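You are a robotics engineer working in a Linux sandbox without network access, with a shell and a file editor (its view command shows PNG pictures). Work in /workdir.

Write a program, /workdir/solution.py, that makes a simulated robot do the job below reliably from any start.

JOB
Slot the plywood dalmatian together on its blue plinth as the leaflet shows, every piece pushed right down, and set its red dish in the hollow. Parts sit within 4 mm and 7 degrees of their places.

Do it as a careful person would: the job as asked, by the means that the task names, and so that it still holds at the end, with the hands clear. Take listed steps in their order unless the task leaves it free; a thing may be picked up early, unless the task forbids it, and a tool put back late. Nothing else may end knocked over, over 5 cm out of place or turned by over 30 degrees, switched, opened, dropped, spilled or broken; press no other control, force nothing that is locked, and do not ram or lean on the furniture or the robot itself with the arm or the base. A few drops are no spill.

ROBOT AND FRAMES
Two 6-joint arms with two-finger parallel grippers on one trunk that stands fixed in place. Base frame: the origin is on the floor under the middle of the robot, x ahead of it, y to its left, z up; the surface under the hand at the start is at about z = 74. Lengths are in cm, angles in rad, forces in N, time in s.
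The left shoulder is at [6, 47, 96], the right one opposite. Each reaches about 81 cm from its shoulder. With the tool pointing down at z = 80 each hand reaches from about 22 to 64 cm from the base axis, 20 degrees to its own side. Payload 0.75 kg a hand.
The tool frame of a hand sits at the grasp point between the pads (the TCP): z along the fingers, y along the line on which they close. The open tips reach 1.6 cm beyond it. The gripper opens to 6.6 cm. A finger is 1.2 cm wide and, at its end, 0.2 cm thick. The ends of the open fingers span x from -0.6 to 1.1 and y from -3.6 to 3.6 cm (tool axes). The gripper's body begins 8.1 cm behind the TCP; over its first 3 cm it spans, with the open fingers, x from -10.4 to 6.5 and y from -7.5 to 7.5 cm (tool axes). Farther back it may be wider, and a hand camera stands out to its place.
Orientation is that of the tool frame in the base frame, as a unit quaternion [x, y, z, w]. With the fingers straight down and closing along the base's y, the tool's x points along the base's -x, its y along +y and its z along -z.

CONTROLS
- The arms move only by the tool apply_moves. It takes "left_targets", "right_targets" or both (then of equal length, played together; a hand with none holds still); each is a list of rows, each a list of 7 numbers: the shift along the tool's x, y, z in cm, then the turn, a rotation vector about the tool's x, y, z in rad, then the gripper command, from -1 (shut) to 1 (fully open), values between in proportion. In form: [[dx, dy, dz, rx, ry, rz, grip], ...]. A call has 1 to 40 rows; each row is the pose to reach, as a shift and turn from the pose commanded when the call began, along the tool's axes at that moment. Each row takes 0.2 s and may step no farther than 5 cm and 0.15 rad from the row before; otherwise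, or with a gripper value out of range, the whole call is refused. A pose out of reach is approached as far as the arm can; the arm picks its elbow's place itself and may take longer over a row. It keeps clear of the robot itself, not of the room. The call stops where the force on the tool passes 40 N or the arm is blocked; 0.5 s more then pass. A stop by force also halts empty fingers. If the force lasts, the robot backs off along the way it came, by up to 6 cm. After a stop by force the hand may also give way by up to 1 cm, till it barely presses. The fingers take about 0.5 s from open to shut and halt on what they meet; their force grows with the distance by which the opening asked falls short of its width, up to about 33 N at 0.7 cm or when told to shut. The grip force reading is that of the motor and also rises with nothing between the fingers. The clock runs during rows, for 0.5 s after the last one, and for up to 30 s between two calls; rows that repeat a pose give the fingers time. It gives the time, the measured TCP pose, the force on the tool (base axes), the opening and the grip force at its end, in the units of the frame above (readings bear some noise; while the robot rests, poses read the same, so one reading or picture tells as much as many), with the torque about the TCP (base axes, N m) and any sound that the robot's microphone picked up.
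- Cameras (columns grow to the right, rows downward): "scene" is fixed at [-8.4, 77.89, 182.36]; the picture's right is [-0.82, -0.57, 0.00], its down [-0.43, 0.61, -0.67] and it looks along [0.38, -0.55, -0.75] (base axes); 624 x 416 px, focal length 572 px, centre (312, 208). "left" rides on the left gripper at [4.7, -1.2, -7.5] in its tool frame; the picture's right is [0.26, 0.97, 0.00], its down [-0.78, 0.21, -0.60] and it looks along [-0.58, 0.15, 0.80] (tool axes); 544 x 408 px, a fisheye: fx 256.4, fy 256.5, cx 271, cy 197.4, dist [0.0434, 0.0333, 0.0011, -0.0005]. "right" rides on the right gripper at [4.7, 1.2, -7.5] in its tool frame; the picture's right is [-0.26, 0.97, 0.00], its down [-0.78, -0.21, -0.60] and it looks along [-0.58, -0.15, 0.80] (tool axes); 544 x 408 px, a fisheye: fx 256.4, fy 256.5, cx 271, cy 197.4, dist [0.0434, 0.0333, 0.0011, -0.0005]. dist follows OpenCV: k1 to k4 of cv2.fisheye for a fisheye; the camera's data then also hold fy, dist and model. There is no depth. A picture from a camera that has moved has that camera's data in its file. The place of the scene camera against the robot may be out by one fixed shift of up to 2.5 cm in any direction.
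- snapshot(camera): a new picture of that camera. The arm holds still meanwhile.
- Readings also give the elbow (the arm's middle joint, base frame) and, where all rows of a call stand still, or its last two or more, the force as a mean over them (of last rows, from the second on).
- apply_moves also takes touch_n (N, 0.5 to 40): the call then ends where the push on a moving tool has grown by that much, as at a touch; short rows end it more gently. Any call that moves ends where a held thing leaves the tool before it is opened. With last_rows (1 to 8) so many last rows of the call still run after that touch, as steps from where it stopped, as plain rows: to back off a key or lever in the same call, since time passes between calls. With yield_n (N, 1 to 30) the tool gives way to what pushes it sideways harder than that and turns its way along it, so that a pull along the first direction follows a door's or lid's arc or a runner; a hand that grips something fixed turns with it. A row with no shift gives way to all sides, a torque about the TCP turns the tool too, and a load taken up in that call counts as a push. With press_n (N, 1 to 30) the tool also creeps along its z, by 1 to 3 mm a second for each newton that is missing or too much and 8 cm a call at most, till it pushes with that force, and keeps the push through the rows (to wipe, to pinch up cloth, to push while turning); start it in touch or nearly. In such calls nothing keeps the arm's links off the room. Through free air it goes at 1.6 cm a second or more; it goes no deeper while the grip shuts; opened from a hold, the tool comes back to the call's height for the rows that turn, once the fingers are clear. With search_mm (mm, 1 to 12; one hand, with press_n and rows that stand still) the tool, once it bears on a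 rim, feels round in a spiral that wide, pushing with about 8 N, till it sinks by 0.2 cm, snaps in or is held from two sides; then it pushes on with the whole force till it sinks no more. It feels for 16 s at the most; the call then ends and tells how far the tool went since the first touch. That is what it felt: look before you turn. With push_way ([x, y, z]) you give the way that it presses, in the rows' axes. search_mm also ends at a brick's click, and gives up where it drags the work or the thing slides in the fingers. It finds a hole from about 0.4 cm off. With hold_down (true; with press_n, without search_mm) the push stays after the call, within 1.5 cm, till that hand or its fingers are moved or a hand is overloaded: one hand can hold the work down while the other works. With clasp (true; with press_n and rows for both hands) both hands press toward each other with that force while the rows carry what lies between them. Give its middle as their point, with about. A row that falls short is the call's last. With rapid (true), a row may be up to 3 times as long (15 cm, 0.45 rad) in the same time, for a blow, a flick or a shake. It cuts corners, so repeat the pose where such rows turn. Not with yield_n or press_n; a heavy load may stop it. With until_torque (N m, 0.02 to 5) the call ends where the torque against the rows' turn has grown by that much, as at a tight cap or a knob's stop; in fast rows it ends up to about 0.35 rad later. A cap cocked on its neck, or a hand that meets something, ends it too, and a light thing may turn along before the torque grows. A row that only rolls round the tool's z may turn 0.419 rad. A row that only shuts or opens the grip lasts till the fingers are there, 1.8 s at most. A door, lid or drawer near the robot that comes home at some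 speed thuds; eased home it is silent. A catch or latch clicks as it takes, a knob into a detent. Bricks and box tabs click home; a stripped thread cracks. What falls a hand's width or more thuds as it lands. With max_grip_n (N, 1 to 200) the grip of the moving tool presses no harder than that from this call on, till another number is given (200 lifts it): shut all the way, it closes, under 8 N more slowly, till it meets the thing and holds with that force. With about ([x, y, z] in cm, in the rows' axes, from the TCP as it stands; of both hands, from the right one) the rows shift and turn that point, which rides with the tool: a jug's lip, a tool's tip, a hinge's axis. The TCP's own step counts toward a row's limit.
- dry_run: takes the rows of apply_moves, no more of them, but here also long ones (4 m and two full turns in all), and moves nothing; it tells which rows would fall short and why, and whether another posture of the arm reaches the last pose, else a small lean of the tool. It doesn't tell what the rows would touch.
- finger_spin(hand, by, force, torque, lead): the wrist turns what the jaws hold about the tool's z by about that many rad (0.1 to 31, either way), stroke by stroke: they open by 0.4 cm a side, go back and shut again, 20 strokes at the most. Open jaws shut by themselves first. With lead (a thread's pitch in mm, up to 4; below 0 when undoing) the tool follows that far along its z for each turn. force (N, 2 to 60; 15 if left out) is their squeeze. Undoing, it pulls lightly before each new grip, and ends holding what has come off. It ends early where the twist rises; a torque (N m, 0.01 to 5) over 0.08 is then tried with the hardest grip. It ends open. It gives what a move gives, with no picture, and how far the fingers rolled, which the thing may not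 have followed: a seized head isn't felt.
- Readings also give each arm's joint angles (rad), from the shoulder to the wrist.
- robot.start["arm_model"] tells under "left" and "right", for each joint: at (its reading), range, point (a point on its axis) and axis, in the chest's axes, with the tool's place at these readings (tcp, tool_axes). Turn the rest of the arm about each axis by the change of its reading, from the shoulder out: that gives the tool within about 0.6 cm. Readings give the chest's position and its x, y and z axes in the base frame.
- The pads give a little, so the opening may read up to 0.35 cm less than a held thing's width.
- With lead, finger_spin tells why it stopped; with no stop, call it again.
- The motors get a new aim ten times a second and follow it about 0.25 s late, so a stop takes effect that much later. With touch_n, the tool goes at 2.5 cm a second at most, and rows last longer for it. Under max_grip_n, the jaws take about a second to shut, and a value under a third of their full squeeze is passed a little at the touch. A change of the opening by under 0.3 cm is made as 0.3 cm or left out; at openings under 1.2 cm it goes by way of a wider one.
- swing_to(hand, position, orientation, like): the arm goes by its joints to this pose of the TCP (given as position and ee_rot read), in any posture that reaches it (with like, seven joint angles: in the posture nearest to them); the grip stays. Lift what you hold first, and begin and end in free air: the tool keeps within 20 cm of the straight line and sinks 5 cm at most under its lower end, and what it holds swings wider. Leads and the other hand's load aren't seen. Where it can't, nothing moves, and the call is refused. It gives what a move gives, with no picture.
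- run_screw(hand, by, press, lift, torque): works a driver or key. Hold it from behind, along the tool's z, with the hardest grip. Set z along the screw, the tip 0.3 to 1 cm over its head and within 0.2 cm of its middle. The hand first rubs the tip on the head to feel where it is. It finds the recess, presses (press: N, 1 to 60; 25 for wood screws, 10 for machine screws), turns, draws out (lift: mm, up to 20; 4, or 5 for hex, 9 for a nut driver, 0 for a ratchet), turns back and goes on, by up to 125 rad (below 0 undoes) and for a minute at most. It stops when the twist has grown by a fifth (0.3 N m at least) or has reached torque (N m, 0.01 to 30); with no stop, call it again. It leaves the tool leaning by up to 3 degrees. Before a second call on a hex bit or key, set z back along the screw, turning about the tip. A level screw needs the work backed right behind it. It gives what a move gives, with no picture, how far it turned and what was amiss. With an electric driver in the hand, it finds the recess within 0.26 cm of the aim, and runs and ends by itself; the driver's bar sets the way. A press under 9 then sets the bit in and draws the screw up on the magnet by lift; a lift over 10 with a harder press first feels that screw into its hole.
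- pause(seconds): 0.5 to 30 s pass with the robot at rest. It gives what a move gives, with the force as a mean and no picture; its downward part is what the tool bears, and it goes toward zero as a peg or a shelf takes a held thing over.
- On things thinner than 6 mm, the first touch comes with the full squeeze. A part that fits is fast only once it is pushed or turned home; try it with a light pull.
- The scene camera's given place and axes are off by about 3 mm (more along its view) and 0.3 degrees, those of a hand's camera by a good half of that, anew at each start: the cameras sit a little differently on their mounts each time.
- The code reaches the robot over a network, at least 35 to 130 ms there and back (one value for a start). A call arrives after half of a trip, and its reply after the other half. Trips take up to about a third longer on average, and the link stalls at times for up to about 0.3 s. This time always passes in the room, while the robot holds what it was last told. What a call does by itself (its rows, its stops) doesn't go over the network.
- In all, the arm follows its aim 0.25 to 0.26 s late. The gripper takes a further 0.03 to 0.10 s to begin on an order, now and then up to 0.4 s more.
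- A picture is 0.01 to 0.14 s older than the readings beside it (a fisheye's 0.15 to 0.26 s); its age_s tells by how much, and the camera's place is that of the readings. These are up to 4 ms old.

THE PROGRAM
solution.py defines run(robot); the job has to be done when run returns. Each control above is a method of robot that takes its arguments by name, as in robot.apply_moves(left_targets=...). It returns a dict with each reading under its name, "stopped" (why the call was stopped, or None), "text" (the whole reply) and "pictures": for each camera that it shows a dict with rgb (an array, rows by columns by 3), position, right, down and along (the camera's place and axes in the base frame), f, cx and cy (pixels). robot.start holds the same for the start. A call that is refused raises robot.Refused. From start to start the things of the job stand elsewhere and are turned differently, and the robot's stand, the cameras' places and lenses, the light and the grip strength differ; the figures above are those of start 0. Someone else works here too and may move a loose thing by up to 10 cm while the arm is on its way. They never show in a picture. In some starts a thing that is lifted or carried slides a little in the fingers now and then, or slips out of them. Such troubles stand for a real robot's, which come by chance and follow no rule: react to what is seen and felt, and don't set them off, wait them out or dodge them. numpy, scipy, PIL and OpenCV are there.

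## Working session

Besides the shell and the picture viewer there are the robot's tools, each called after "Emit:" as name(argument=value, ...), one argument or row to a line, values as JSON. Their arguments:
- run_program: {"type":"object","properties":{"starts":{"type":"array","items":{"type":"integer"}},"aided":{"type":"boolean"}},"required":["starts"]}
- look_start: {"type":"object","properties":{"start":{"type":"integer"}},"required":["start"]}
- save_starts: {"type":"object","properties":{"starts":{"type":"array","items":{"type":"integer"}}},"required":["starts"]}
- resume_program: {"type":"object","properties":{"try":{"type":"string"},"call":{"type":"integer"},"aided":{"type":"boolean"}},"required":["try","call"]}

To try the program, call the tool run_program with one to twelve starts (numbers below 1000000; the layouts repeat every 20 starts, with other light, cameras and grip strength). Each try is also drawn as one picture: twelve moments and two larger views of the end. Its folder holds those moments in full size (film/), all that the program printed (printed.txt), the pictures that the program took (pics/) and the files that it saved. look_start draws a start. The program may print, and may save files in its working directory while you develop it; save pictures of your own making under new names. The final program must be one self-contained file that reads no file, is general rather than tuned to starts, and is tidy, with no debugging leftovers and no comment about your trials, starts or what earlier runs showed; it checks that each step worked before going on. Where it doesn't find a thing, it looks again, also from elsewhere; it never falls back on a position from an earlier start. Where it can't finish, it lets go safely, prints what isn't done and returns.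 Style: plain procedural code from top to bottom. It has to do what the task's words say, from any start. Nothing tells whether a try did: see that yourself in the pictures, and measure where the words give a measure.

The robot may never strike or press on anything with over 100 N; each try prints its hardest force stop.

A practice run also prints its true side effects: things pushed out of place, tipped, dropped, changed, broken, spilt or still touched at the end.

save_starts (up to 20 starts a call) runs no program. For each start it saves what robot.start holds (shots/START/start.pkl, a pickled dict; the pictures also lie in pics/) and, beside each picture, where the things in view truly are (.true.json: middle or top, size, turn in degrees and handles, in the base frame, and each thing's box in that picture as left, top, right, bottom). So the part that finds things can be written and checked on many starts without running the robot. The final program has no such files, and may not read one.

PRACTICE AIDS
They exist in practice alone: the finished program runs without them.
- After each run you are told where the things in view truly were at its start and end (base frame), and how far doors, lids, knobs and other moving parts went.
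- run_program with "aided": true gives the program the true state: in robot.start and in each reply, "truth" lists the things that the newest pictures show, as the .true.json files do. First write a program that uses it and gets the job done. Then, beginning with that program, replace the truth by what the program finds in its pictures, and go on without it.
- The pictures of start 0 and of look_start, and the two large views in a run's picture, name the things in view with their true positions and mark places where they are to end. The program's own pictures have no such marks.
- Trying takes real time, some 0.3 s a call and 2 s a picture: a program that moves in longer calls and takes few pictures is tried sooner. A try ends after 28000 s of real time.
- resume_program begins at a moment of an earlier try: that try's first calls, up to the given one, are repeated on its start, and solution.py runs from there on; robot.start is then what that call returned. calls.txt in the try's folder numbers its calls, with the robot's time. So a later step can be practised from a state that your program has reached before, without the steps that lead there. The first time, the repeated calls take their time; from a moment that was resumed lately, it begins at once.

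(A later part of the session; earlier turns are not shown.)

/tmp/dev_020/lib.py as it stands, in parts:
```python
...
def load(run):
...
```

```bash
cd /workdir; cat dev/t4.py dev/tlog.py dev/ed.py dev/sum.sh dev/show.py dev/off.py; ls runs | tail -30
```

```text
def main(robot):
    start_arms(robot.start); start_world(); PLAN.clear()
    if not survey(robot): DEBUG('SURVEY FAILED'); return
    for name in STEPS:
        pickle.dump((ARMS,WORLD,PIECES),open(f'state_{len(LOG)-1}.pkl','wb'))
        DEBUG('#####',name,len(LOG)-1)
        if not build(robot,name):
            DEBUG('FAILED',name,PIECES[name]['on']); break
    else: DEBUG('ALL DONE',LAST['clock'])
    for h in HANDS: park(robot,h)


import pickle, time, traceback
np.set_printoptions(precision=2,suppress=True,linewidth=200)
LOG=[]; OUT=open('debug.txt','w'); LAST={}; FITS=[]
def DEBUG(*a):
    out=[]
    for x in a:
        if isinstance(x,dict) and 'picture' in x: out.append(f'#{len(LOG)-1}')
        elif isinstance(x,dict) and 'hits' in x:
            out.append(f"[{int(x['hits'].sum())}/{int(x['count'].sum())} s{x.get('surprise',0):.0f} d{np.sqrt(np.diag(x['doubt']))[-6:]*[1,1,1,57,57,57]}]")
        elif isinstance(x,np.ndarray) and x.shape==(6,): out.append(str(x*[1,1,1,57.3,57.3,57.3]))
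        elif isinstance(x,float): out.append(f'{x:.2f}')
        else: out.append(str(x))
    print(*out,file=OUT,flush=True)
_fit=fit
def fit(view,camera,sigma,bodies,wanted,loose=(),search=True):
    r=_fit(view,camera,sigma,bodies,wanted,loose,search)
    names={id(s):n for n,s in SHAPES.items()}
    FITS.append(dict(i=len(LOG)-1,hand=view.get('hand'),pivot=view['pivot'],mount=ARMS[view['hand']]['mount'],opening=ARMS[view['hand']]['opening'],camera=camera,sigma=sigma,bodies=[(names[id(s)],T) for s,T in bodies],wanted=list(wanted),loose=list(loose),search=search,pixel=r.get('pixel'),hit=r.get('hit'),hits=r['hits'],count=r['count'],out=r['camera']))
    return r
def FORCE(h): return LAST[h+'_force']
def TRUTH(robot,name=None):
    r=robot.r.snapshot(camera='scene')
    return [(t['name'],t['centre'],t['yaw'],t['tilt']) for t in r.get('truth',[]) if name is None or t['name'].split()[-1] in name]
class Spy:
    def __init__(s,robot): s.r=robot; s.start=robot.start; s.Refused=robot.Refused; LOG.append(('start',dict(robot.start),{})); s.tag=''
    def __getattr__(s,name):
        f=getattr(s.r,name)
        def g(**kw):
            r=f(**kw); LOG.append(('snap '+s.tag if name=='snapshot' else name,dict(r),{h:ARMS[h]['command'].copy() for h in ARMS}))
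            if name!='snapshot': LAST.update(r)
            if name=='apply_moves':
                odd=[l for l in r['text'].split('\n') if ': [' not in l and 'width' not in l and 'grasp_force' not in l and 'clock' not in l and 'stops so far' not in l]
                if odd: DEBUG('NOTE',len(LOG)-1,r['stopped'],odd)
            return r
        return g
def run(robot):
    try: main(Spy(robot))
    except Exception: DEBUG(traceback.format_exc())
    finally: pickle.dump(LOG,open('log.pkl','wb')); pickle.dump(FITS,open('fits.pkl','wb'))
def sub(f,a,b):
    f='/workdir/dev/'+f; s=open(f).read(); assert s.count(a)==1,(f,a,s.count(a)); open(f,'w').write(s.replace(a,b))
def cut(f,a,b,new):
    f='/workdir/dev/'+f; s=open(f).read(); assert s.count(a)==1,(f,a,s.count(a)); i=s.index(a); j=s.index(b,i+1) if b else len(s); open(f,'w').write(s[:i]+new+s[j:])
for d in /workdir/runs/$1_*; do echo "--- $d"; grep -E "${2:-=====|MISS|None|NOTE|Error|PUSH|FIND|FOUND|LOST|PUT|FAILED|STRAI|DONE}" $d/debug.txt | sed 's/np.float64//g' | cut -c1-${W:-190} | head -${N:-70}; done
# usage: show.py RUN ZOOM idx...
import sys,os
if os.path.exists('/tmp/x.png'): os.remove('/tmp/x.png')
exec(open('/workdir/dev/off.py').read())
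run=sys.argv[1]; L=pickle.load(open(f'/workdir/runs/{run}/log.pkl','rb')); F=pickle.load(open(f'/workdir/runs/{run}/fits.pkl','rb'))
ims=[]; z=float(sys.argv[2])
for a in sys.argv[3:]:
    i=int(a); g={}
    for f in F:
        if f['i']==i and f['pixel'] is not None:
            g[tuple(f['wanted'])]=f; print(i,f['search'],' '.join(f"{f['bodies'][k][0][:7]} {int(f['hits'][k])}/{int(f['count'][k])}" for k in f['wanted']))
    res={k:np.concatenate([f[k] for f in g.values()]) for k in ('pixel','hit')} if g else {}
    im=overlay({'picture':list(L[i][1]['pictures'].values())[0]},res,z,rot=False,crop=(0,0,544,int(os.environ.get('H',300)))); cv2.putText(im,a,(5,20),0,.7,(255,255,0),2); ims.append(im)
montage(ims,min(len(ims),2 if len(ims)<=4 else 3))
import pickle,time,json,glob,sys
from PIL import Image
for f in ('p0_head','p1_vision','p2_arm','p3_parts','p4_motion','p5_world','p6_plan','p7_push'):
    try: exec(open(f'/workdir/dev/{f}.py').read())
    except FileNotFoundError: pass
_s=open('/workdir/dev/lib.py').read(); exec(_s[_s.index('np.set_print'):_s.index("exec(open('/workdir/dev/p2")])
class Replay:
    def __init__(s,run):
        s.L=pickle.load(open(f'/workdir/runs/{run}/log.pkl','rb')); s.start=s.L[0][1]; s.i=0
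    def next(s):
        while s.i+1<len(s.L):
            s.i+=1; t,r,c=s.L[s.i]
            if 'left_position' in r: note_readings(r)
            if t.startswith('snap'): return take_view(s,list(r['pictures'])[0])
    def snapshot(s,camera): return s.L[s.i][1]
009_start12
009_start22
009_start7
010_start3
011_start3
012_start3
013_start3
014_start25
014_start3
015_start23
015_start25
016_start11
016_start15
016_start5
017_start5
018_start11
018_start15
018_start5
019_start11
019_start15
019_start5
020_start0
020_start1
020_start12
020_start17
020_start19
020_start2
020_start3
020_start4
020_start6
```

View /workdir/start0/pics/000_scene.png

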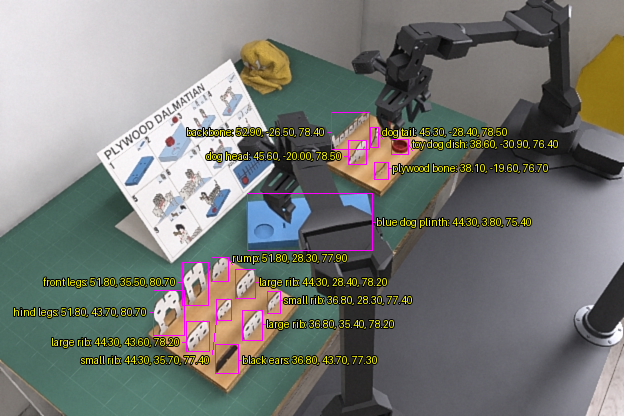

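```bash
cd /workdir; ls runs/020_start4 | head -40; cat dev/lib.py | head -60; grep -n "bone" -A28 runs/020_start4/debug.txt | cut -c1-200 | head -90
```

```text
calls.txt
debug.txt
film
film.png
fits.pkl
log.pkl
pics
printed.txt
solution.py
state_18.pkl
state_269.pkl
state_295.pkl
state_317.pkl
state_351.pkl
state_386.pkl
state_420.pkl
state_449.pkl
state_477.pkl
state_507.pkl
state_536.pkl
state_565.pkl
state_589.pkl
state_613.pkl
import numpy as np, cv2, pickle, json, time
from scipy.spatial.transform import Rotation as Rot
from PIL import Image
TABLE_Z=74.0; PIXEL=0.0; EDGE_NOISE=1.2
exec(open('/workdir/dev/p1_vision.py').read())
np.set_printoptions(precision=2,suppress=True,linewidth=200)
def load(run):
    L=pickle.load(open(f'/workdir/runs/{run}/log.pkl','rb')); out=[]; last=None; mounts={}
    for t,r,c in L:
        if 'left_position' in r: last=r
        if t=='start':
            for h in ('left','right'):
                mounts[h]=inv(pose(r[h+'_position'],Rot.from_quat(r[h+'_ee_rot']).as_matrix()))@camera_pose(r['pictures'][h])
        if t.startswith('snap'):
            h=list(r['pictures'])[0]; p=r['pictures'][h]
            v=make_view(p,mounts[h],last[h+'_gripper_width']) if h!='scene' else make_view(p)
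            v.update(tag=t[5:],hand=h,truth=r.get('truth'),reading=last,camera=camera_pose(p),mount=mounts.get(h))
            out.append(v)
    return out
def montage(ims,n,path='/tmp/x.png'):
    h=max(i.shape[0] for i in ims); w=max(i.shape[1] for i in ims)
    M=np.zeros((h*((len(ims)+n-1)//n),w*n,3),np.uint8)
    for k,i in enumerate(ims): M[k//n*h:k//n*h+i.shape[0],k%n*w:k%n*w+i.shape[1]]=i
    Image.fromarray(M).save(path)
def overlay(v,res,z=1.5,crop=None,rot=True):
    im=cv2.resize(v['picture']['rgb'],None,fx=z,fy=z,interpolation=cv2.INTER_CUBIC)
    if 'pixel' in res:
        for p,h in zip(res['pixel'],res['hit']):
            x,y=np.round((p+.5)*z-.5).astype(int)
            if 0<=x<im.shape[1] and 0<=y<im.shape[0]: im[y:y+1+(z>2),x:x+1+(z>2)]=(0,255,0) if h else (255,0,255)
    if crop: im=im[int(crop[1]*z):int(crop[3]*z),int(crop[0]*z):int(crop[2]*z)]
    return np.ascontiguousarray(np.rot90(im,2)) if rot else im
def rectify(v,cam,T,box,res,w=0):
    a,b=np.meshgrid(np.arange(box[0],box[2],1/res)+.5/res,np.arange(box[3],box[1],-1/res)-.5/res)
    P=apply(inv(cam)@T,np.stack([a,b,np.full_like(a,w)],-1)); m=to_pixels(v['picture'],P).astype(np.float32)
    return cv2.remap(v['picture']['rgb'],m[...,0],m[...,1],cv2.INTER_CUBIC), cv2.remap(v['free'].astype(np.uint8),m[...,0],m[...,1],cv2.INTER_NEAREST)>0
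def board(t): return pose(t['centre'],turn('z',t['yaw']))
def grid(im,box,res,step=1.0,col=(255,255,0),fs=.4):
    im=np.ascontiguousarray(im.astype(np.uint8))
    for u in np.arange(np.ceil(box[0]/step)*step,box[2],step):
        x=int(round((u-box[0])*res-.5)); cv2.putText(im,f'{u:g}',(x-6,im.shape[0]-3),0,fs,col,1)
        for v in np.arange(np.ceil(box[1]/step)*step,box[3],step):
            y=int(round((box[3]-v)*res-.5)); cv2.drawMarker(im,(x,y),col,0,4)
    for v in np.arange(np.ceil(box[1]/step)*step,box[3],step):
        cv2.putText(im,f'{v:g}',(1,int(round((box[3]-v)*res))+3),0,fs,col,1)
    return im
exec(open('/workdir/dev/p2_arm.py').read())
PLINTH=make_shape(rectangle(0,0,30,13),2.8,'blue','blue side',[(rectangle(u,s*v,.68,1.68),'blue slot') for u,v in ((-6.4,1.95),(6.8,2.4)) for s in (1,-1)]+[(circle(-11.17,-3.29,2.35,32),'hollow')],step=.3)
RACK=make_shape(rectangle(0,0,24,21),2.4,'wood','wood side',step=.3)
def info(v,r):
    e=r['edges']; px,mo=edge_motion(v,r['camera'],r['bodies'],e,[]); A=np.einsum('ni,nij->nj',e['normal'],mo)[r['hit']]
    return A.T@A/EDGE_NOISE**2
249:##### backbone 317
250:===== backbone (5, 4.4, array([-1.5 ,  3.58,  0.  ])) 559.60 318
251-rack #321 [411/532 s14 d[0.04 0.05 0.02 0.29 0.14 0.54]] 0.89 False
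252-at grip [-0.12 -0.02  0.08 -0.07  0.09 -0.12]
253-opening 0.33
254-  held #326 [118/124 s0 d[0.02 0.02 0.08 0.19 0.85 0.23]] 1 0.94 [ 0.06  0.03 -0.    0.21  0.25  0.42]
255-  held #328 [130/136 s0 d[0.02 0.02 0.07 0.17 0.69 0.22]] 1 0.95 [0.03 0.05 0.01 0.03 0.06 0.4 ]
256-  dog #328 [124/159 s5 d[0.04 0.04 0.04 0.8  1.49 0.6 ]] [[ 0.06  0.05  0.    0.04 -0.05 -0.17]] [[ 0.35 -0.34  4.64  0.35 -0.37  4.88]] [0.79, 0.0]
257-  held #330 [131/137 s0 d[0.02 0.02 0.07 0.17 0.69 0.22]] 1 0.95 [ 0.    0.03  0.   -0.01 -0.02 -0.07]
258-  dog #330 [140/165 s7 d[0.04 0.04 0.04 0.76 1.45 0.6 ]] [[ 0.07  0.02 -0.    0.04 -0.05 -0.17]] [[ 0.27 -0.18  4.42  0.27 -0.19  4.51]] [0.89, 0.0]
259-settled 4.15 [[0.07 0.02 4.4  0.07 0.01 4.41]] 332
260-  held #333 [132/136 s0 d[0.02 0.02 0.07 0.17 0.68 0.23]] 1 0.97 [-0.    0.02  0.   -0.02  0.01 -0.1 ]
261-down 3.53 [[0.04 0.01 3.76 0.04 0.01 3.78]] [0.3, 0.0, 2.5]
262-  held #335 [131/137 s0 d[0.02 0.01 0.07 0.17 0.66 0.22]] 1 0.94 [-0.    0.02  0.   -0.01  0.04 -0.12]
263-down 2.92 [[-0.05 -0.05  3.01 -0.05 -0.03  2.97]] [-0.8, -0.4, 1.1]
264-  held #337 [132/138 s0 d[0.02 0.01 0.07 0.17 0.66 0.22]] 1 0.95 [-0.    0.01 -0.   -0.02 -0.02 -0.1 ]
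265-down 2.30 [[-0.01 -0.    2.48 -0.01  0.02  2.47]] [0.5, 0.8, 1.9]
266-  held #338 [132/138 s0 d[0.02 0.01 0.07 0.17 0.66 0.23]] 1 0.94 [-0.    0.01  0.    0.   -0.01 -0.02]
267-  dog #338 [102/124 s3 d[0.04 0.04 0.04 0.8  1.49 0.6 ]] [[ 0.03  0.02  0.    0.04 -0.05 -0.17]] [[-0.04 -0.    2.44 -0.04 -0.    2.39]] [0.91, 0.0]
268-settled 2.30 [[-0.07  0.01  2.44 -0.07  0.01  2.39]] 339
269-  held #340 [131/138 s0 d[0.02 0.01 0.07 0.16 0.66 0.22]] 1 0.93 [ 0.    0.01  0.   -0.03  0.01 -0.03]
270-down 1.53 [[ 0.1  -0.06  1.56  0.1  -0.04  1.57]] [1.0, 1.0, 1.7]
271-  held #342 [134/140 s0 d[0.02 0.01 0.07 0.16 0.65 0.22]] 1 0.94 [-0.    0.01  0.   -0.02  0.01 -0.05]
272-down 0.77 [[ 0.05 -0.03  0.93  0.05  0.    0.96]] [1.3, 1.2, 2.8]
273-  held #344 [134/137 s0 d[0.02 0.01 0.06 0.16 0.67 0.21]] 1 0.97 [ 0.   -0.    0.01 -0.03 -0.13  0.05]
274-down 0.00 [[ 0.04 -0.    0.1   0.04 -0.02  0.14]] [1.0, 0.5, 1.6]
275-press [[0.15 0.04 0.05 0.15 0.01 0.13]] [2.5, 1.6, 10.5]
276-relaxed [[ 0.09 -0.02  0.24  0.09 -0.07  0.22]] [-2.6, -3.2, 0.6]
277-placed #351 [418/531 s4 d[0.04 0.04 0.04 0.8  1.49 0.6 ]] 0.74 [-0.07  0.06  0.03  0.06 -0.1   0.16]
278-##### large rib a 351
--
501:##### bone 613
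502:===== bone (25, 18.9, array([2.29, 3.29, 0.  ])) 1136.40 614
503-rack #615 [114/125 s1 d[0.09 0.05 0.04 0.83 0.32 0.67]] 0.82 False
504-at grip [-0.05  0.12  0.09 -0.39 -0.35 -0.7 ]
505-opening 0.31
506-  held #620 [15/32 s0 d[0.19 0.06 0.43 0.46 7.72 0.49]] 8 0.50 None
507-  held #622 [12/16 s0 d[0.08 0.03 0.1  0.48 1.47 0.49]] 1 0.73 [ 0.01 -0.01  0.03 -0.04  0.02  0.06]
508-  dog #622 [1424/1582 s2 d[0.03 0.04 0.04 0.79 1.44 0.6 ]] [[0.04 0.08 0.01]] [[ 0.28 -0.46  2.36]] [0.79]
509-  held #624 [11/15 s0 d[0.08 0.03 0.1  0.48 1.47 0.49]] 1 0.77 [ 0.02 -0.01  0.   -0.03  0.03  0.07]
510-  dog #624 [1412/1563 s3 d[0.03 0.04 0.04 0.79 1.44 0.6 ]] [[0.03 0.09 0.02]] [[ 0.07 -0.04  1.48]] [0.81]
511-settled 1.50 [[-0.    0.04  1.43]] 626
512-down 0.95 [[-0.03  0.12  0.97]] [-0.6, 1.0, 2.3]
513-  held #627 [12/14 s0 d[0.08 0.02 0.1  0.48 1.46 0.49]] 1 0.81 [ 0.01 -0.    0.01 -0.03  0.03  0.04]
514-  dog #627 [1390/1549 s3 d[0.03 0.04 0.04 0.79 1.44 0.6 ]] [[0.02 0.09 0.03]] [[0.01 0.18 0.95]] [0.74]
515-settled 0.95 [[-0.02  0.09  0.95]] 628
516-down 0.47 [[-0.04  0.21  0.56]] [0.0, 1.3, 4.2]
517-down 0.00 [[-0.07  0.3   0.38]] [-0.1, -0.2, 5.1]
518-down -0.52 [[-0.26  0.38  0.02]] [-3.0, 0.2, 7.9]
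519-press [[-0.44  0.53 -0.23]] [-2.8, -0.7, 6.4]
520-relaxed [[-0.16 -0.08 -0.27]] [-1.3, -3.7, -1.1]
521-placed #638 [1315/1648 s2 d[0.03 0.03 0.04 0.79 1.44 0.6 ]] 0.18 [-0.01  0.08  0.15  0.79 -6.45  0.12]
522-placed #640 [1191/1577 s2 d[0.04 0.04 0.04 0.8  1.49 0.6 ]] 0.26 [-0.04  0.03  0.28 -0.34 -1.71 -0.04]
523-placed #642 [1101/1433 s2 d[0.04 0.04 0.04 0.8  1.49 0.6 ]] 0.20 [-0.03 -0.02  0.26  1.49 -1.91  0.07]
524-placed #644 [1309/1654 s3 d[0.03 0.04 0.04 0.79 1.46 0.6 ]] 0.07 [-0.01 -0.12  0.02  0.05 -0.2  -0.06]
525-placed #646 [1180/1589 s3 d[0.04 0.04 0.04 0.8  1.49 0.6 ]] 0.06 [-0.02 -0.04  0.1   0.09 -2.89  0.04]
526-placed #648 [1098/1408 s3 d[0.04 0.04 0.04 0.8  1.49 0.6 ]] 0.28 [ 0.01 -0.09  0.36  1.36 -4.16 -0.05]
527-rack #650 [107/168 s1 d[0.2  0.14 0.09 2.32 0.64 2.  ]] 0.40 False
528-rack #652 [143/208 s1 d[0.28 0.15 0.05 2.36 0.7  2.07]] 0.39 False
529-rack #654 [202/237 s3 d[0.09 0.05 0.03 0.94 0.42 0.69]] 0.64 False
530:===== bone (25, 19.1, array([2.29, 3.29, 0.  ])) 1210.10 655
531-rack #656 [74/123 s4 d[0.09 0.05 0.04 0.96 0.45 0.69]] 0.11 False
532-rack #658 [154/209 s1 d[0.28 0.15 0.05 2.2  0.63 2.08]] 0.45 False
533-rack #660 [196/232 s2 d[0.1  0.05 0.03 0.94 0.43 0.7 ]] 0.60 False
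534-at grip [-0.06  0.03  0.06  0.08 -0.38 -0.3 ]
535-NO GRASP 0.00
536:===== bone (25, 19.2, array([2.29, 3.29, 0.  ])) 1227.70 667
537-rack #667 [68/122 s3 d[0.1  0.05 0.04 0.97 0.47 0.7 ]] 0.07 False
538-rack #669 [131/194 s3 d[0.09 0.05 0.03 0.96 0.44 0.69]] 0.30 False
539-rack #671 [199/234 s3 d[0.08 0.05 0.03 0.94 0.42 0.69]] 0.63 False
540-at grip [-0.14  0.05  0.03 -0.14 -0.3   0.04]
541-NO GRASP 0.00
542:===== bone (25, 19.2, array([2.29, 3.29, 0.  ])) 1241.20 677
543-rack #677 [73/122 s2 d[0.09 0.05 0.04 0.96 0.45 0.69]] 0.16 False
544-rack #679 [153/211 s1 d[0.27 0.15 0.05 2.28 0.68 2.07]] 0.42 False
545-rack #681 [201/240 s2 d[0.1  0.05 0.03 0.93 0.41 0.69]] 0.58 False
546-at grip [ 0.01 -0.1  -0.01 -0.02 -0.03  0.04]
547-NO GRASP 0.00
548:===== bone (25, 19.3, array([2.29, 3.29, 0.  ])) 1254.40 687
549-rack #687 [73/124 s1 d[0.09 0.05 0.04 0.98 0.47 0.69]] 0.11 False
550-rack #689 [154/214 s1 d[0.26 0.15 0.05 2.23 0.68 2.06]] 0.42 False
551-rack #691 [192/232 s1 d[0.1  0.05 0.03 0.94 0.41 0.7 ]] 0.56 False
552-at grip [-0.01  0.08  0.05 -0.25 -0.14  0.15]
553-NO GRASP 0.00
554:===== bone (25, 19.3, array([2.29, 3.29, 0.  ])) 1269.00 698
555-rack #698 [70/123 s1 d[0.1  0.05 0.04 0.98 0.45 0.69]] 0.10 False
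556-rack #700 [158/210 s1 d[0.27 0.15 0.04 1.93 0.64 2.07]] 0.46 False
557-rack #702 [175/231 s1 d[0.09 0.05 0.03 0.96 0.43 0.69]] 0.40 False
558-placed #704 [1299/1625 s3 d[0.03 0.04 0.04 0.79 1.45 0.6 ]] 0.05 [-0.02 -0.02 -0.    0.05  0.23  0.05]
559-placed #706 [1147/1558 s2 d[0.04 0.04 0.04 0.8  1.49 0.6 ]] 0.03 [-0.    0.01 -0.04 -0.03  0.36  0.05]
```

```bash
cd /workdir; cut -c1-220 runs/020_start0/debug.txt | head -70; cat runs/020_start0/printed.txt | tail -30; cat dev/slides.py
```

```text
survey [[ 44.43   3.27 219.34]
 [ 44.19  35.97 269.41]
 [ 44.5  -26.61 266.96]] 24.00 63.50
##### dish 18
   shove [ 0.02 -0.16 -0.05] [-0.25 -0.45] [-5.6, -6.1, 2.4]
   shove [-0.45  0.53 -0.03] [-0.44  0.36] [-6.2, -8.6, 5.5]
   shove [-0.96  0.88 -0.1 ] [-1.28  1.34] [-4.4, -9.4, 3.8]
   shove [-0.95  0.71 -0.32] [-2.36  1.84] [-3.5, -9.3, 4.6]
   shove [-0.74  0.45 -0.55] [-3.37  1.92] [2.3, -4.8, 4.4]
   shove [-0.63  0.24 -0.61] [-4.48  1.52] [-0.7, -10.1, 7.1]
   shove [-0.64  0.16 -0.63] [-5.74  0.83] [3.1, -8.1, 6.8]
   shove [-0.17  0.03 -0.6 ] [-6.09  0.61] [0.6, -8.9, 7.6]
   shove [-0.24  0.11 -0.6 ] [-6.45  0.53] [1.2, -9.7, 7.4]
PUSH 33 right ((-4.5, 6.5, 90), 0, np.float64(6.0)) [8] [ 44.46   3.27 219.42] [ 0.49 -5.97  9.44] [ 0.2  -5.42  9.65] [1.03]
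   shove [0.24 0.26 0.3 ] [0.63 1.11] [2.9, 9.1, -1.6]
   shove [ 0.75 -0.39  0.11] [1.56 0.44] [0.8, 6.9, -1.8]
   shove [ 0.61 -0.53 -0.06] [ 2.16 -0.8 ] [-0.3, 10.0, -1.5]
   shove [ 0.24 -0.37 -0.04] [ 2.26 -1.78] [0.3, 8.6, -1.8]
   shove [ 0.08 -0.   -0.03] [ 2.41 -1.73] [-0.2, 8.2, 0.0]
   shove [ 0.09  0.05 -0.02] [ 2.64 -1.47] [-0.4, 9.0, -0.2]
   shove [ 0.06  0.11 -0.03] [ 2.85 -1.07] [-0.2, 8.5, -1.1]
   shove [-0.06  0.1  -0.07] [ 2.83 -0.82] [-0.1, 6.6, -0.4]
   shove [ 0.03 -0.05 -0.07] [ 2.84 -0.94] [-0.5, 5.1, -1.5]
   shove [ 0.28 -0.23 -0.06] [ 3.2  -1.36] [-1.3, 7.1, 1.2]
   shove [-0.39  0.41 -0.1 ] [ 2.77 -0.56] [-6.4, -4.8, 2.4]
   shove [-0.08 -0.04 -0.1 ] [ 2.54 -0.77] [-6.0, -2.5, 1.5]
   shove [-0.04  0.31 -0.1 ] [2.78 0.07] [-7.3, -3.4, 2.0]
   shove [ 0.11  0.12 -0.2 ] [3.15 0.52] [-8.4, -5.3, 2.1]
   shove [ 0.12 -0.05 -0.22] [3.38 0.52] [-7.4, -3.7, 1.7]
   shove [-0.11 -0.13 -0.24] [2.97 0.04] [-7.8, -5.5, 2.3]
   shove [-0.15  0.06 -0.24] [2.69 0.03] [-8.7, -3.8, 2.5]
   shove [ 0.12 -0.02 -0.1 ] [2.96 0.12] [-7.3, -4.2, 3.7]
   shove [ 0.07  0.02 -0.09] [3.15 0.25] [-10.1, -4.9, 2.2]
   shove [-0.03 -0.03 -0.06] [3.04 0.13] [-9.1, -5.2, 2.5]
   shove [ 0.08 -0.01 -0.05] [3.25 0.22] [-9.6, -5.8, 3.5]
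   shove [-0.02  0.1  -0.09] [3.32 0.42] [-8.7, -4.9, 2.7]
   shove [-0.09 -0.03 -0.06] [3.02 0.22] [-9.8, -5.9, 2.7]
PUSH 62 right ((13.3, -6.5, -90), 0, np.float64(12.0)) [19] [ 40.86   7.34 229.23] [-5.4  10.19 55.82] [-5.33 11.73 52.63] [0.84]
   shove [-0.04 -0.47  0.92] [ 0.37 -0.76] [6.7, -3.7, -2.6]
   shove [-0.34 -0.38  0.36] [-0.37 -1.07] [9.2, -4.6, -1.8]
   shove [-0.29 -0.27 -0.  ] [-1.07 -1.24] [4.6, 0.3, 1.0]
   shove [-0.44 -0.2  -0.22] [-2.33 -1.16] [9.2, -2.8, 1.7]
   shove [-0.65 -0.3  -0.26] [-4.19 -1.09] [10.6, -1.9, 1.1]
   shove [-0.49 -0.38 -0.34] [-5.43 -1.33] [9.0, -0.5, 3.5]
   shove [-0.29 -0.38 -0.33] [-6.01 -1.8 ] [9.9, -1.6, 4.7]
   shove [-0.08 -0.17 -0.21] [-6.1  -2.06] [9.9, 0.0, 3.5]
   shove [-0.04 -0.06 -0.19] [-6.16 -2.14] [9.3, -0.2, 3.0]
   shove [ 0.03 -0.03 -0.2 ] [-6.06 -2.22] [8.0, -0.4, 3.7]
   shove [ 0.08 -0.03 -0.16] [-5.79 -2.35] [8.2, 1.3, 3.4]
   shove [ 0.25  0.29 -0.03] [-5.3  -1.92] [7.9, -1.7, 2.1]
   shove [ 0.3   0.3  -0.03] [-4.67 -1.51] [6.8, -0.8, 1.4]
   shove [ 0.31  0.32 -0.04] [-4.01 -1.07] [1.9, 3.4, 4.9]
FIND plinth [ 47.35   3.17 312.73]
FOUND #87 [ 47.5    1.54 309.47]
PUSH 87 left ((-13.3, 6.5, 90), -20, np.float64(6.0)) [25] [ 53.23   3.92 281.84] [-0.47 -5.91 30.89] [ 1.15 -6.1  27.63] [0.78]
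   shove [-0.19 -0.37  0.22] [-0.16 -0.67] [6.7, -2.6, -3.8]
   shove [-0.44 -0.6   0.08] [-0.78 -1.68] [7.4, -1.0, -0.6]
   shove [-0.19 -0.25  0.19] [-1.05 -2.13] [7.3, -0.6, -1.0]
   shove [ 0.04 -0.01  0.23] [-0.95 -2.18] [7.2, -1.6, -1.8]
   shove [ 0.01 -0.14  0.13] [-0.8  -2.56] [6.4, -1.2, -1.8]
   shove [ 0.07  0.06 -0.08] [-0.67 -2.46] [5.6, 0.7, -2.7]
   shove [-0.05  0.08 -0.08] [-0.85 -2.21] [5.8, 0.3, -2.8]
   shove [ 0.07 -0.01 -0.02] [-0.66 -2.3 ] [4.2, 0.0, -1.6]
   shove [0.   0.04 0.03] [-0.69 -2.17] [6.1, -1.3, -2.3]
   shove [-0.08 -0.04  0.06] [-0.84 -2.24] [5.8, -1.0, -2.0]
   shove [-0.13 -0.21  0.03] [-0.98 -2.77] [4.4, -1.2, -2.7]
   shove [0.13 0.04 0.1 ] [-0.72 -2.75] [5.0, -1.9, -1.2]
   shove [ 0.03 -0.11 -0.01] [-0.57 -3.11] [1.1, 3.1, -1.0]
   shove [-0.22 -0.01 -0.08] [-1.04 -2.98] [-1.4, 8.2, 7.6]
   shove [-0.09  0.25 -0.08] [-1.4  -2.13] [-0.8, 3.6, 2.0]
import pickle,glob,sys,numpy as np
from scipy.spatial.transform import Rotation as Rot
np.set_printoptions(precision=2,suppress=True,linewidth=200)
for d in sorted(sum([glob.glob(f'/workdir/runs/{a}_*') for a in sys.argv[1:]],[])):
    L=pickle.load(open(d+'/log.pkl','rb')); prev={}; n=0
    for i,(t,r,c) in enumerate(L):
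        if t!='apply_moves': continue
        for h in ('left','right'):
            if r[h+'_grasp_force']>10 and r[h+'_gripper_width']>0.15 and r.get('truth'):
                p=np.array(r[h+'_position']); R=Rot.from_quat(r[h+'_ee_rot']).as_matrix()
                x=min((x for x in r['truth'] if 'centre' in x and 'rack' not in x['name'] and 'plinth' not in x['name']),key=lambda x:np.linalg.norm(np.array(x['centre'])-p-R[:,2]*2.5))
                loc=R.T@(np.array(x['centre'])-p)
                if h in prev and prev[h][0]==x['name']:
                    dv=R@(loc-prev[h][1])
                    if abs(dv[2])>0.55 or abs(x['tilt']-prev[h][2])>6: print(d[14:],i,h,x['name'],'shift',dv,'tilt',prev[h][2],x['tilt'],'z',p[2],'moved',p-prev[h][3],r['clock'])
                else: n+=1
                prev[h]=(x['name'],loc,x['tilt'],p)
            else: prev.pop(h,None)
    print(d,n)
```

```bash
cd /workdir; grep -v shove runs/020_start0/debug.txt | cut -c1-220 | head -70; python3 - <<'E'
import pickle,numpy as np
L=pickle.load(open('/workdir/runs/020_start0/log.pkl','rb'))
on=False
for i,(t,r,c) in enumerate(L):
    if t=='apply_moves' and i>95:
        d=[x for x in r.get('truth',[]) if 'dish' in x['name']]
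        print(i,r['clock'],r['right_position'],r['right_gripper_width'],r['right_grasp_force'],d and (d[0]['centre'],d[0]['tilt']),r['stopped'])
    if i>175: break
E
```

```text
survey [[ 44.43   3.27 219.34]
 [ 44.19  35.97 269.41]
 [ 44.5  -26.61 266.96]] 24.00 63.50
##### dish 18
PUSH 33 right ((-4.5, 6.5, 90), 0, np.float64(6.0)) [8] [ 44.46   3.27 219.42] [ 0.49 -5.97  9.44] [ 0.2  -5.42  9.65] [1.03]
PUSH 62 right ((13.3, -6.5, -90), 0, np.float64(12.0)) [19] [ 40.86   7.34 229.23] [-5.4  10.19 55.82] [-5.33 11.73 52.63] [0.84]
FIND plinth [ 47.35   3.17 312.73]
FOUND #87 [ 47.5    1.54 309.47]
PUSH 87 left ((-13.3, 6.5, 90), -20, np.float64(6.0)) [25] [ 53.23   3.92 281.84] [-0.47 -5.91 30.89] [ 1.15 -6.1  27.63] [0.78]
PUSH 113 left ((-13.3, 6.5, 90), -20, np.float64(9.0)) [3] [ 47.52   1.36 309.4 ] [ 0.48 -8.74 46.34] [ 2.35 -8.77 39.83] [0.04]
PUSH 136 right ((-9, -6.5, -90), 20, np.float64(9.0)) [0] [ 42.22  -6.1  349.24] [ -0.49   8.86 -33.62] [  2.41   7.83 -31.26] [1.38]
PUSH 149 right ((-9, -6.5, -90), 20, np.float64(3.0)) [0] [ 46.04   1.17 317.88] [ -0.74   2.9  -11.21] [  0.31   3.06 -11.1 ] [0.99]
FIND plinth [ 40.81  -5.31 368.41]
FOUND #187 [ 43.77  -3.32 342.97]
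PUSH 187 left ((-13.3, 6.5, 90), -20, np.float64(12.0)) [18] [ 48.53   3.12 306.63] [  2.16 -11.22  61.78] [ 2.32 -7.66 36.34] [1.51]
PUSH 206 right ((0, -6.5, -90), 20, np.float64(9.0)) [3] [ 43.84  -3.3  342.99] [-2.55  8.62 -7.  ] [-0.58  8.45 -7.52] [1.41]
PUSH 229 left ((-9, 6.5, 90), -20, np.float64(9.0)) [3] [ 45.67   4.95 335.47] [-0.49 -8.86 33.62] [ 1.4  -8.43 32.47] [3.07]
PUSH 242 right ((0, -6.5, -90), 0, np.float64(4.5)) [3] [ 43.43  -3.33 367.93] [-0.   4.5 -0. ] [0.03 4.64 0.17] [4.91]
PUSH 259 left ((15, 4.8, 0), -20, np.float64(4.5)) [23] [ 42.92   1.23 368.09] [-4.38  0.96 15.17] [-4.05  0.88 10.91] [1.99]
===== dish (20, 24.7, array([-0.02, -0.14,  2.05])) 535.00 260
rack #262 [488/603 s32 d[0.03 0.05 0.05 0.58 0.57 0.2 ]] 0.87 False
at grip [ 0.12  0.14 -0.01 -0.12  0.58 -0.37]
opening 4.22
  held #267 [90/109 s0 d[0.05 0.02 0.11 0.64 1.   0.49]] 3 0.80 [ 0.1  -0.04  0.1   2.77 -0.13  0.09]
NOTE 268 stopped in row 4 (right hand): the held thing left the tool; the commanded pose is now the measured one ['stopped in row 4 (right hand): the held thing left the tool; the commanded pose is now the measured one']
LOST dish 269 [ 37.7  -32.26  84.59]
placed #270 [263/428 s5 d[0.09 0.21 0.21 3.56 2.66 0.6 ]] 0.13 [-0.07 -0.28 -0.84 -6.18  1.69  0.  ]
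placed #272 [289/454 s3 d[0.11 0.19 0.28 2.94 3.4  0.6 ]] 0.17 [-0.01 -0.37 -0.56 -0.86  1.79  0.  ]
placed #274 [330/483 s4 d[0.11 0.17 0.32 3.97 5.99 0.6 ]] 0.20 [-0.22 -0.28 -0.28  2.39 -2.58  0.  ]
rack #276 [472/587 s18 d[0.03 0.05 0.05 0.62 0.65 0.2 ]] 0.84 False
===== dish (20, 24.8, array([-0.02, -0.14,  2.05])) 576.60 277
rack #277 [476/591 s15 d[0.02 0.05 0.05 0.61 0.61 0.2 ]] 0.85 False
at grip [ 0.12 -0.1   0.03  0.6   0.26  0.26]
opening 4.16
  held #281 [78/104 s0 d[0.04 0.02 0.07 0.76 0.69 0.49]] 1 0.74 [ 0.09  0.01  0.06  1.37 -0.01  0.08]
NOTE 282 stopped in row 15 (right hand): the held thing left the tool; the commanded pose is now the measured one ['stopped in row 15 (right hand): the held thing left the tool; the commanded pose is now the measured one
LOST dish 283 [ 35.71 -18.42  84.51]
placed #284 [270/426 s1 d[0.12 0.17 0.22 2.36 2.59 0.6 ]] 0.16 [ 0.   -0.42 -0.8  -0.52  4.11  0.  ]
placed #286 [280/456 s1 d[0.11 0.19 0.27 3.97 3.47 0.6 ]] 0.14 [-0.01 -0.26 -0.65 -3.1   2.83 -0.  ]
placed #288 [320/478 s2 d[0.1  0.2  0.32 3.88 5.08 0.6 ]] 0.19 [-0.16 -0.23 -0.43 -1.42 -1.71 -0.  ]
rack #290 [365/591 s11 d[0.07 0.12 0.14 1.91 2.6  0.6 ]] 0.25 False
rack #292 [532/719 s4 d[0.07 0.1  0.18 3.04 4.09 0.6 ]] 0.52 False
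===== dish (20, 20.6, array([0.02, 0.14, 2.05])) 608.10 293
rack #295 [203/375 s15 d[0.07 0.09 0.17 2.77 2.55 0.2 ]] 0.03 False
rack #297 [263/466 s7 d[0.12 0.21 0.22 6.23 5.54 0.6 ]] 0.08 False
rack #299 [267/458 s3 d[0.1  0.21 0.32 5.29 5.35 0.6 ]] 0.20 False
placed #301 [282/439 s1 d[0.11 0.12 0.18 1.85 2.67 0.6 ]] 0.20 [-0.07  0.52 -0.72 -1.48 -8.73  0.  ]
placed #303 [297/458 s1 d[0.12 0.16 0.28 3.25 3.58 0.6 ]] 0.18 [ 0.    0.42 -0.53 -2.06 -2.93  0.  ]
placed #305 [335/477 s2 d[0.1  0.17 0.3  3.62 4.98 0.6 ]] 0.28 [ 0.24  0.24 -0.33 -0.19  2.7   0.  ]
rack #307 [204/373 s3 d[0.08 0.2  0.16 3.18 3.91 0.6 ]] 0.15 False
rack #309 [298/428 s3 d[0.06 0.1  0.14 2.06 2.   0.6 ]] 0.51 False
===== dish (20, 24.9, array([-0.02, -0.14,  2.05])) 646.10 310
rack #312 [338/610 s4 d[0.08 0.19 0.2  2.94 3.44 0.6 ]] 0.17 False
rack #314 [560/748 s4 d[0.12 0.14 0.24 2.99 3.08 0.6 ]] 0.42 False
rack #316 [656/825 s3 d[0.11 0.15 0.28 4.92 5.03 0.6 ]] 0.24 False
placed #318 [284/438 s3 d[0.05 0.19 0.23 2.42 2.74 0.6 ]] 0.21 [-0.33 -0.43 -0.74 -1.19 -9.58  0.  ]
placed #320 [289/457 s2 d[0.11 0.15 0.24 2.94 3.41 0.6 ]] 0.15 [ 0.03 -0.41 -0.56  1.94  4.25 -0.  ]
placed #322 [315/477 s1 d[0.12 0.18 0.34 4.36 4.96 0.6 ]] 0.20 [-0.08 -0.25 -0.31  1.69 -0.43 -0.  ]
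rack #324 [384/618 s10 d[0.09 0.16 0.15 1.68 2.37 0.6 ]] 0.34 False
rack #326 [486/718 s1 d[0.1  0.14 0.22 2.81 4.17 0.6 ]] 0.27 False
rack #328 [660/819 s1 d[0.06 0.08 0.14 2.47 2.4  0.2 ]] 0.28 False
FAILED dish None
96 213.5 [23.58, -37.7, 104.02] 0.0 25.1 ([38.6, -30.9, 76.4], 0) None
97 215.0 [23.58, -37.7, 104.02] 0.0 24.8 ([38.6, -30.9, 76.4], 0) None
98 216.4 [23.58, -37.7, 104.02] 0.0 25.4 ([38.6, -30.9, 76.4], 0) None
99 217.9 [23.58, -37.7, 104.02] 0.0 25.3 ([38.6, -30.9, 76.4], 0) None
100 219.3 [23.58, -37.7, 104.02] 0.0 24.8 ([38.6, -30.9, 76.4], 0) None
101 220.7 [23.58, -37.7, 104.02] 0.0 25.5 ([38.6, -30.9, 76.4], 0) None
102 222.2 [23.58, -37.7, 104.02] 0.0 25.2 ([38.6, -30.9, 76.4], 0) None
103 223.6 [23.58, -37.7, 104.03] 0.0 24.7 ([38.6, -30.9, 76.4], 0) None
104 225.1 [23.58, -37.7, 104.03] 0.0 24.4 ([38.6, -30.9, 76.4], 0) None
105 226.5 [23.58, -37.7, 104.03] 0.0 24.4 ([38.6, -30.9, 76.4], 0) None
106 228.0 [23.58, -37.7, 104.03] 0.0 24.2 ([38.6, -30.9, 76.4], 0) None
107 229.4 [23.58, -37.7, 104.03] 0.0 24.5 ([38.6, -30.9, 76.4], 0) None
108 230.9 [23.58, -37.71, 104.03] 0.0 24.3 ([38.6, -30.9, 76.4], 0) None
109 232.3 [23.58, -37.71, 104.03] 0.0 24.5 ([38.6, -30.9, 76.4], 0) None
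110 233.8 [23.58, -37.71, 104.03] 0.0 24.9 ([38.6, -30.9, 76.4], 0) None
111 235.6 [23.58, -37.71, 104.03] 0.0 25.0 ([38.6, -30.9, 76.4], 0) None
112 238.1 [23.58, -37.71, 104.03] 0.0 25.0 ([38.6, -30.9, 76.4], 0) None
114 245.8 [23.58, -37.71, 104.03] 0.0 24.9 ([38.6, -30.9, 76.4], 0) None
115 253.7 [32.01, -11.78, 80.22] 0.0 24.9 ([38.6, -30.9, 76.4], 0) None
117 255.7 [32.42, -11.9, 77.13] 0.0 24.5 ([38.6, -30.9, 76.4], 0) None
118 257.2 [32.88, -11.44, 76.93] 0.0 25.1 ([38.6, -30.9, 76.4], 0) None
119 258.6 [32.27, -10.25, 77.02] 0.0 25.0 ([38.6, -30.9, 76.4], 0) None
120 260.0 [31.95, -9.1, 77.07] 0.0 24.4 ([38.6, -30.9, 76.4], 0) None
121 261.5 [31.81, -8.03, 77.15] 0.0 24.8 ([38.6, -30.9, 76.4], 0) None
122 262.9 [31.77, -7.03, 77.15] 0.0 25.0 ([38.6, -30.9, 76.4], 0) None
123 264.4 [31.43, -5.98, 77.16] 0.0 24.9 ([38.6, -30.9, 76.4], 0) None
124 265.8 [31.35, -5.09, 77.12] 0.0 25.4 ([38.6, -30.9, 76.4], 0) None
125 267.2 [31.08, -3.88, 77.1] 0.0 24.9 ([38.6, -30.9, 76.4], 0) None
126 268.7 [31.14, -2.81, 77.18] 0.0 25.0 ([38.6, -30.9, 76.4], 0) None
127 270.1 [30.96, -1.71, 77.13] 0.0 24.9 ([38.6, -30.9, 76.4], 0) None
128 271.6 [31.19, -0.85, 77.06] 0.0 24.3 ([38.6, -30.9, 76.4], 0) None
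129 273.0 [31.09, 0.36, 77.08] 0.0 24.5 ([38.6, -30.9, 76.4], 0) None
130 274.5 [31.24, 1.27, 77.18] 0.0 24.8 ([38.6, -30.9, 76.4], 0) None
131 275.9 [31.42, 2.4, 77.14] 0.0 25.0 ([38.6, -30.9, 76.4], 0) None
132 277.4 [31.56, 3.35, 77.17] 0.0 24.8 ([38.6, -30.9, 76.4], 0) None
133 278.8 [31.81, 4.28, 77.13] 0.0 24.9 ([38.6, -30.9, 76.4], 0) None
134 280.6 [30.85, 3.01, 79.43] 0.0 24.8 ([38.6, -30.9, 76.4], 0) None
135 283.3 [31.0, 3.49, 88.88] 0.0 24.8 ([38.6, -30.9, 76.4], 0) None
137 286.6 [34.1, 1.31, 80.63] 0.0 25.3 ([38.6, -30.9, 76.4], 0) None
139 288.6 [33.52, 1.5, 76.8] 0.0 25.2 ([38.6, -30.9, 76.4], 0) None
140 290.7 [33.85, 1.98, 77.24] 0.0 24.9 ([38.6, -30.9, 76.4], 0) None
141 292.1 [34.18, 2.37, 77.0] 0.0 25.2 ([38.6, -30.9, 76.4], 0) None
142 293.6 [34.55, 3.38, 77.1] 0.0 25.2 ([38.6, -30.9, 76.4], 0) None
143 295.1 [35.06, 4.41, 77.19] 0.0 25.0 ([38.6, -30.9, 76.4], 0) None
144 296.5 [35.4, 5.35, 77.15] 0.0 25.0 ([38.6, -30.9, 76.4], 0) None
145 297.9 [35.71, 6.39, 77.11] 0.0 24.8 ([38.6, -30.9, 76.4], 0) None
146 299.4 [36.1, 7.35, 77.07] 0.0 24.8 ([38.6, -30.9, 76.4], 0) None
147 301.2 [35.16, 6.51, 79.03] 0.0 24.4 ([38.6, -30.9, 76.4], 0) None
148 304.1 [35.09, 6.87, 88.34] 0.0 24.9 ([38.6, -30.9, 76.4], 0) None
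150 313.1 [23.44, -37.45, 104.35] 0.0 24.8 ([38.6, -30.9, 76.4], 0) None
151 322.1 [23.36, -37.48, 104.27] 0.0 25.1 ([38.6, -30.9, 76.4], 0) None
152 325.0 [23.35, -37.49, 104.26] 0.0 24.9 ([38.6, -30.9, 76.4], 0) None
154 326.9 [23.34, -37.5, 104.25] 0.0 24.9 ([38.6, -30.9, 76.4], 0) None
155 328.4 [23.34, -37.5, 104.24] 0.0 24.5 ([38.6, -30.9, 76.4], 0) None
156 329.8 [23.33, -37.51, 104.24] 0.0 24.2 ([38.6, -30.9, 76.4], 0) None
157 331.2 [23.33, -37.51, 104.24] 0.0 25.3 ([38.6, -30.9, 76.4], 0) None
158 332.7 [23.32, -37.52, 104.23] 0.0 25.1 ([38.6, -30.9, 76.4], 0) None
159 334.1 [23.32, -37.52, 104.23] 0.0 24.5 ([38.6, -30.9, 76.4], 0) None
160 335.6 [23.32, -37.52, 104.23] 0.0 24.3 ([38.6, -30.9, 76.4], 0) None
161 337.0 [23.31, -37.53, 104.23] 0.0 24.5 ([38.6, -30.9, 76.4], 0) None
162 338.5 [23.31, -37.53, 104.23] 0.0 25.1 ([38.6, -30.9, 76.4], 0) None
163 339.9 [23.31, -37.53, 104.22] 0.0 24.6 ([38.6, -30.9, 76.4], 0) None
164 341.4 [23.31, -37.53, 104.22] 0.0 25.4 ([38.6, -30.9, 76.4], 0) None
165 342.9 [23.31, -37.56, 104.22] 0.0 24.7 ([38.6, -30.9, 76.4], 0) None
166 344.3 [23.31, -37.56, 104.22] 0.0 24.9 ([38.6, -30.9, 76.4], 0) None
167 345.8 [23.31, -37.56, 104.22] 0.0 25.4 ([38.6, -30.9, 76.4], 0) None
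168 347.4 [23.31, -37.56, 104.22] 0.0 24.9 ([38.6, -30.9, 76.4], 0) None
169 348.8 [23.31, -37.57, 104.22] 0.0 25.2 ([38.6, -30.9, 76.4], 0) None
170 350.2 [23.3, -37.57, 104.22] 0.0 25.4 ([38.6, -30.9, 76.4], 0) None
171 351.9 [23.3, -37.57, 104.22] 0.0 24.6 ([38.6, -30.9, 76.4], 0) None
172 353.3 [23.3, -37.57, 104.22] 0.0 25.4 ([38.6, -30.9, 76.4], 0) None
173 354.8 [23.3, -37.57, 104.22] 0.0 24.5 ([38.6, -30.9, 76.4], 0) None
174 356.2 [23.3, -37.57, 104.22] 0.0 24.8 ([38.6, -30.9, 76.4], 0) None
175 357.6 [23.3, -37.58, 104.22] 0.0 25.3 ([38.6, -30.9, 76.4], 0) None
176 359.1 [23.3, -37.58, 104.22] 0.0 24.6 ([38.6, -30.9, 76.4], 0) None
```

```bash
cd /workdir; python3 - <<'E'
import pickle,numpy as np
L=pickle.load(open('/workdir/runs/020_start0/log.pkl','rb'))
for i,(t,r,c) in enumerate(L):
    if 262<=i<=286:
        d=[x for x in r.get('truth',[]) if 'dish' in x['name']]
        print(i,t,r.get('clock'),r.get('right_position'),r.get('right_gripper_width'),r.get('right_grasp_force'),d and (d[0]['centre'],d[0]['tilt']),r.get('stopped'))
E
H=408 python3 dev/show.py 020_start0 1.3 267 276 281 286
```

```text
262 snap  None None None None ([38.6, -30.9, 76.4], 0) None
263 apply_moves 550.2 [38.06, -30.79, 78.25] 6.56 0.0 ([38.6, -30.9, 76.4], 0) None
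264 apply_moves 551.4 [38.04, -30.82, 78.26] 6.59 0.2 ([38.6, -30.9, 76.4], 0) None
265 apply_moves 553.6 [38.04, -30.93, 78.28] 4.26 12.5 ([38.5, -31.0, 76.4], 0) None
266 apply_moves 555.8 [37.83, -31.34, 80.35] 4.22 16.1 ([38.3, -31.4, 78.5], 3) None
267 snap  None None None None ([38.3, -31.4, 78.5], 3) None
268 apply_moves 557.9 [37.52, -31.71, 84.53] 1.92 0.2 ([38.6, -30.9, 76.4], 0) stopped in row 4 (right hand): the held thing left the tool; the commanded pose is now the measured one
269 apply_moves 564.2 [29.59, -4.89, 81.55] 6.56 0.0 ([38.6, -30.9, 76.4], 0) None
270 snap  None None None None ([38.6, -30.9, 76.4], 0) None
271 apply_moves 566.9 [29.43, -4.98, 84.89] 6.56 0.1 ([38.6, -30.9, 76.4], 0) None
272 snap  None None None None ([38.6, -30.9, 76.4], 0) None
273 apply_moves 569.8 [29.42, -5.03, 89.26] 6.56 0.2 ([38.6, -30.9, 76.4], 0) None
274 snap  None None None None ([38.6, -30.9, 76.4], 0) None
275 apply_moves 576.6 [38.11, -30.99, 80.41] 6.56 0.1 ([38.6, -30.9, 76.4], 0) None
276 snap  None None None None ([38.6, -30.9, 76.4], 0) None
277 snap  None None None None ([38.6, -30.9, 76.4], 0) None
278 apply_moves 579.6 [38.04, -31.06, 78.26] 6.56 0.0 ([38.6, -30.9, 76.4], 0) None
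279 apply_moves 581.8 [38.28, -30.96, 78.25] 4.16 12.4 ([38.6, -30.9, 76.5], 2) None
280 apply_moves 583.9 [38.32, -31.08, 80.78] 4.16 16.0 ([38.6, -31.1, 79.0], 2) None
281 snap  None None None None ([38.6, -31.1, 79.0], 2) None
282 apply_moves 588.2 [35.72, -17.87, 84.69] 1.73 0.1 ([36.4, -21.5, 78.6], 31) stopped in row 15 (right hand): the held thing left the tool; the commanded pose is now the measured one
283 apply_moves 592.8 [29.57, -4.77, 81.64] 6.56 0.0 ([36.4, -21.5, 78.6], 31) None
284 snap  None None None None ([36.4, -21.5, 78.6], 31) None
285 apply_moves 595.6 [29.63, -4.83, 85.5] 6.56 0.0 ([36.4, -21.5, 78.6], 31) None
286 snap  None None None None ([36.4, -21.5, 78.6], 31) None
267 False dish 73/109
267 True dish 90/109
276 True rack 89/92 backbon 83/110 head 0/0 tail 66/76 collar 72/117 bone 27/31 dish 133/158
281 False dish 78/104
286 False plinth 262/300 dish 6/154
286 True plinth 262/298 dish 3/157
286 True plinth 258/302 dish 22/154
```

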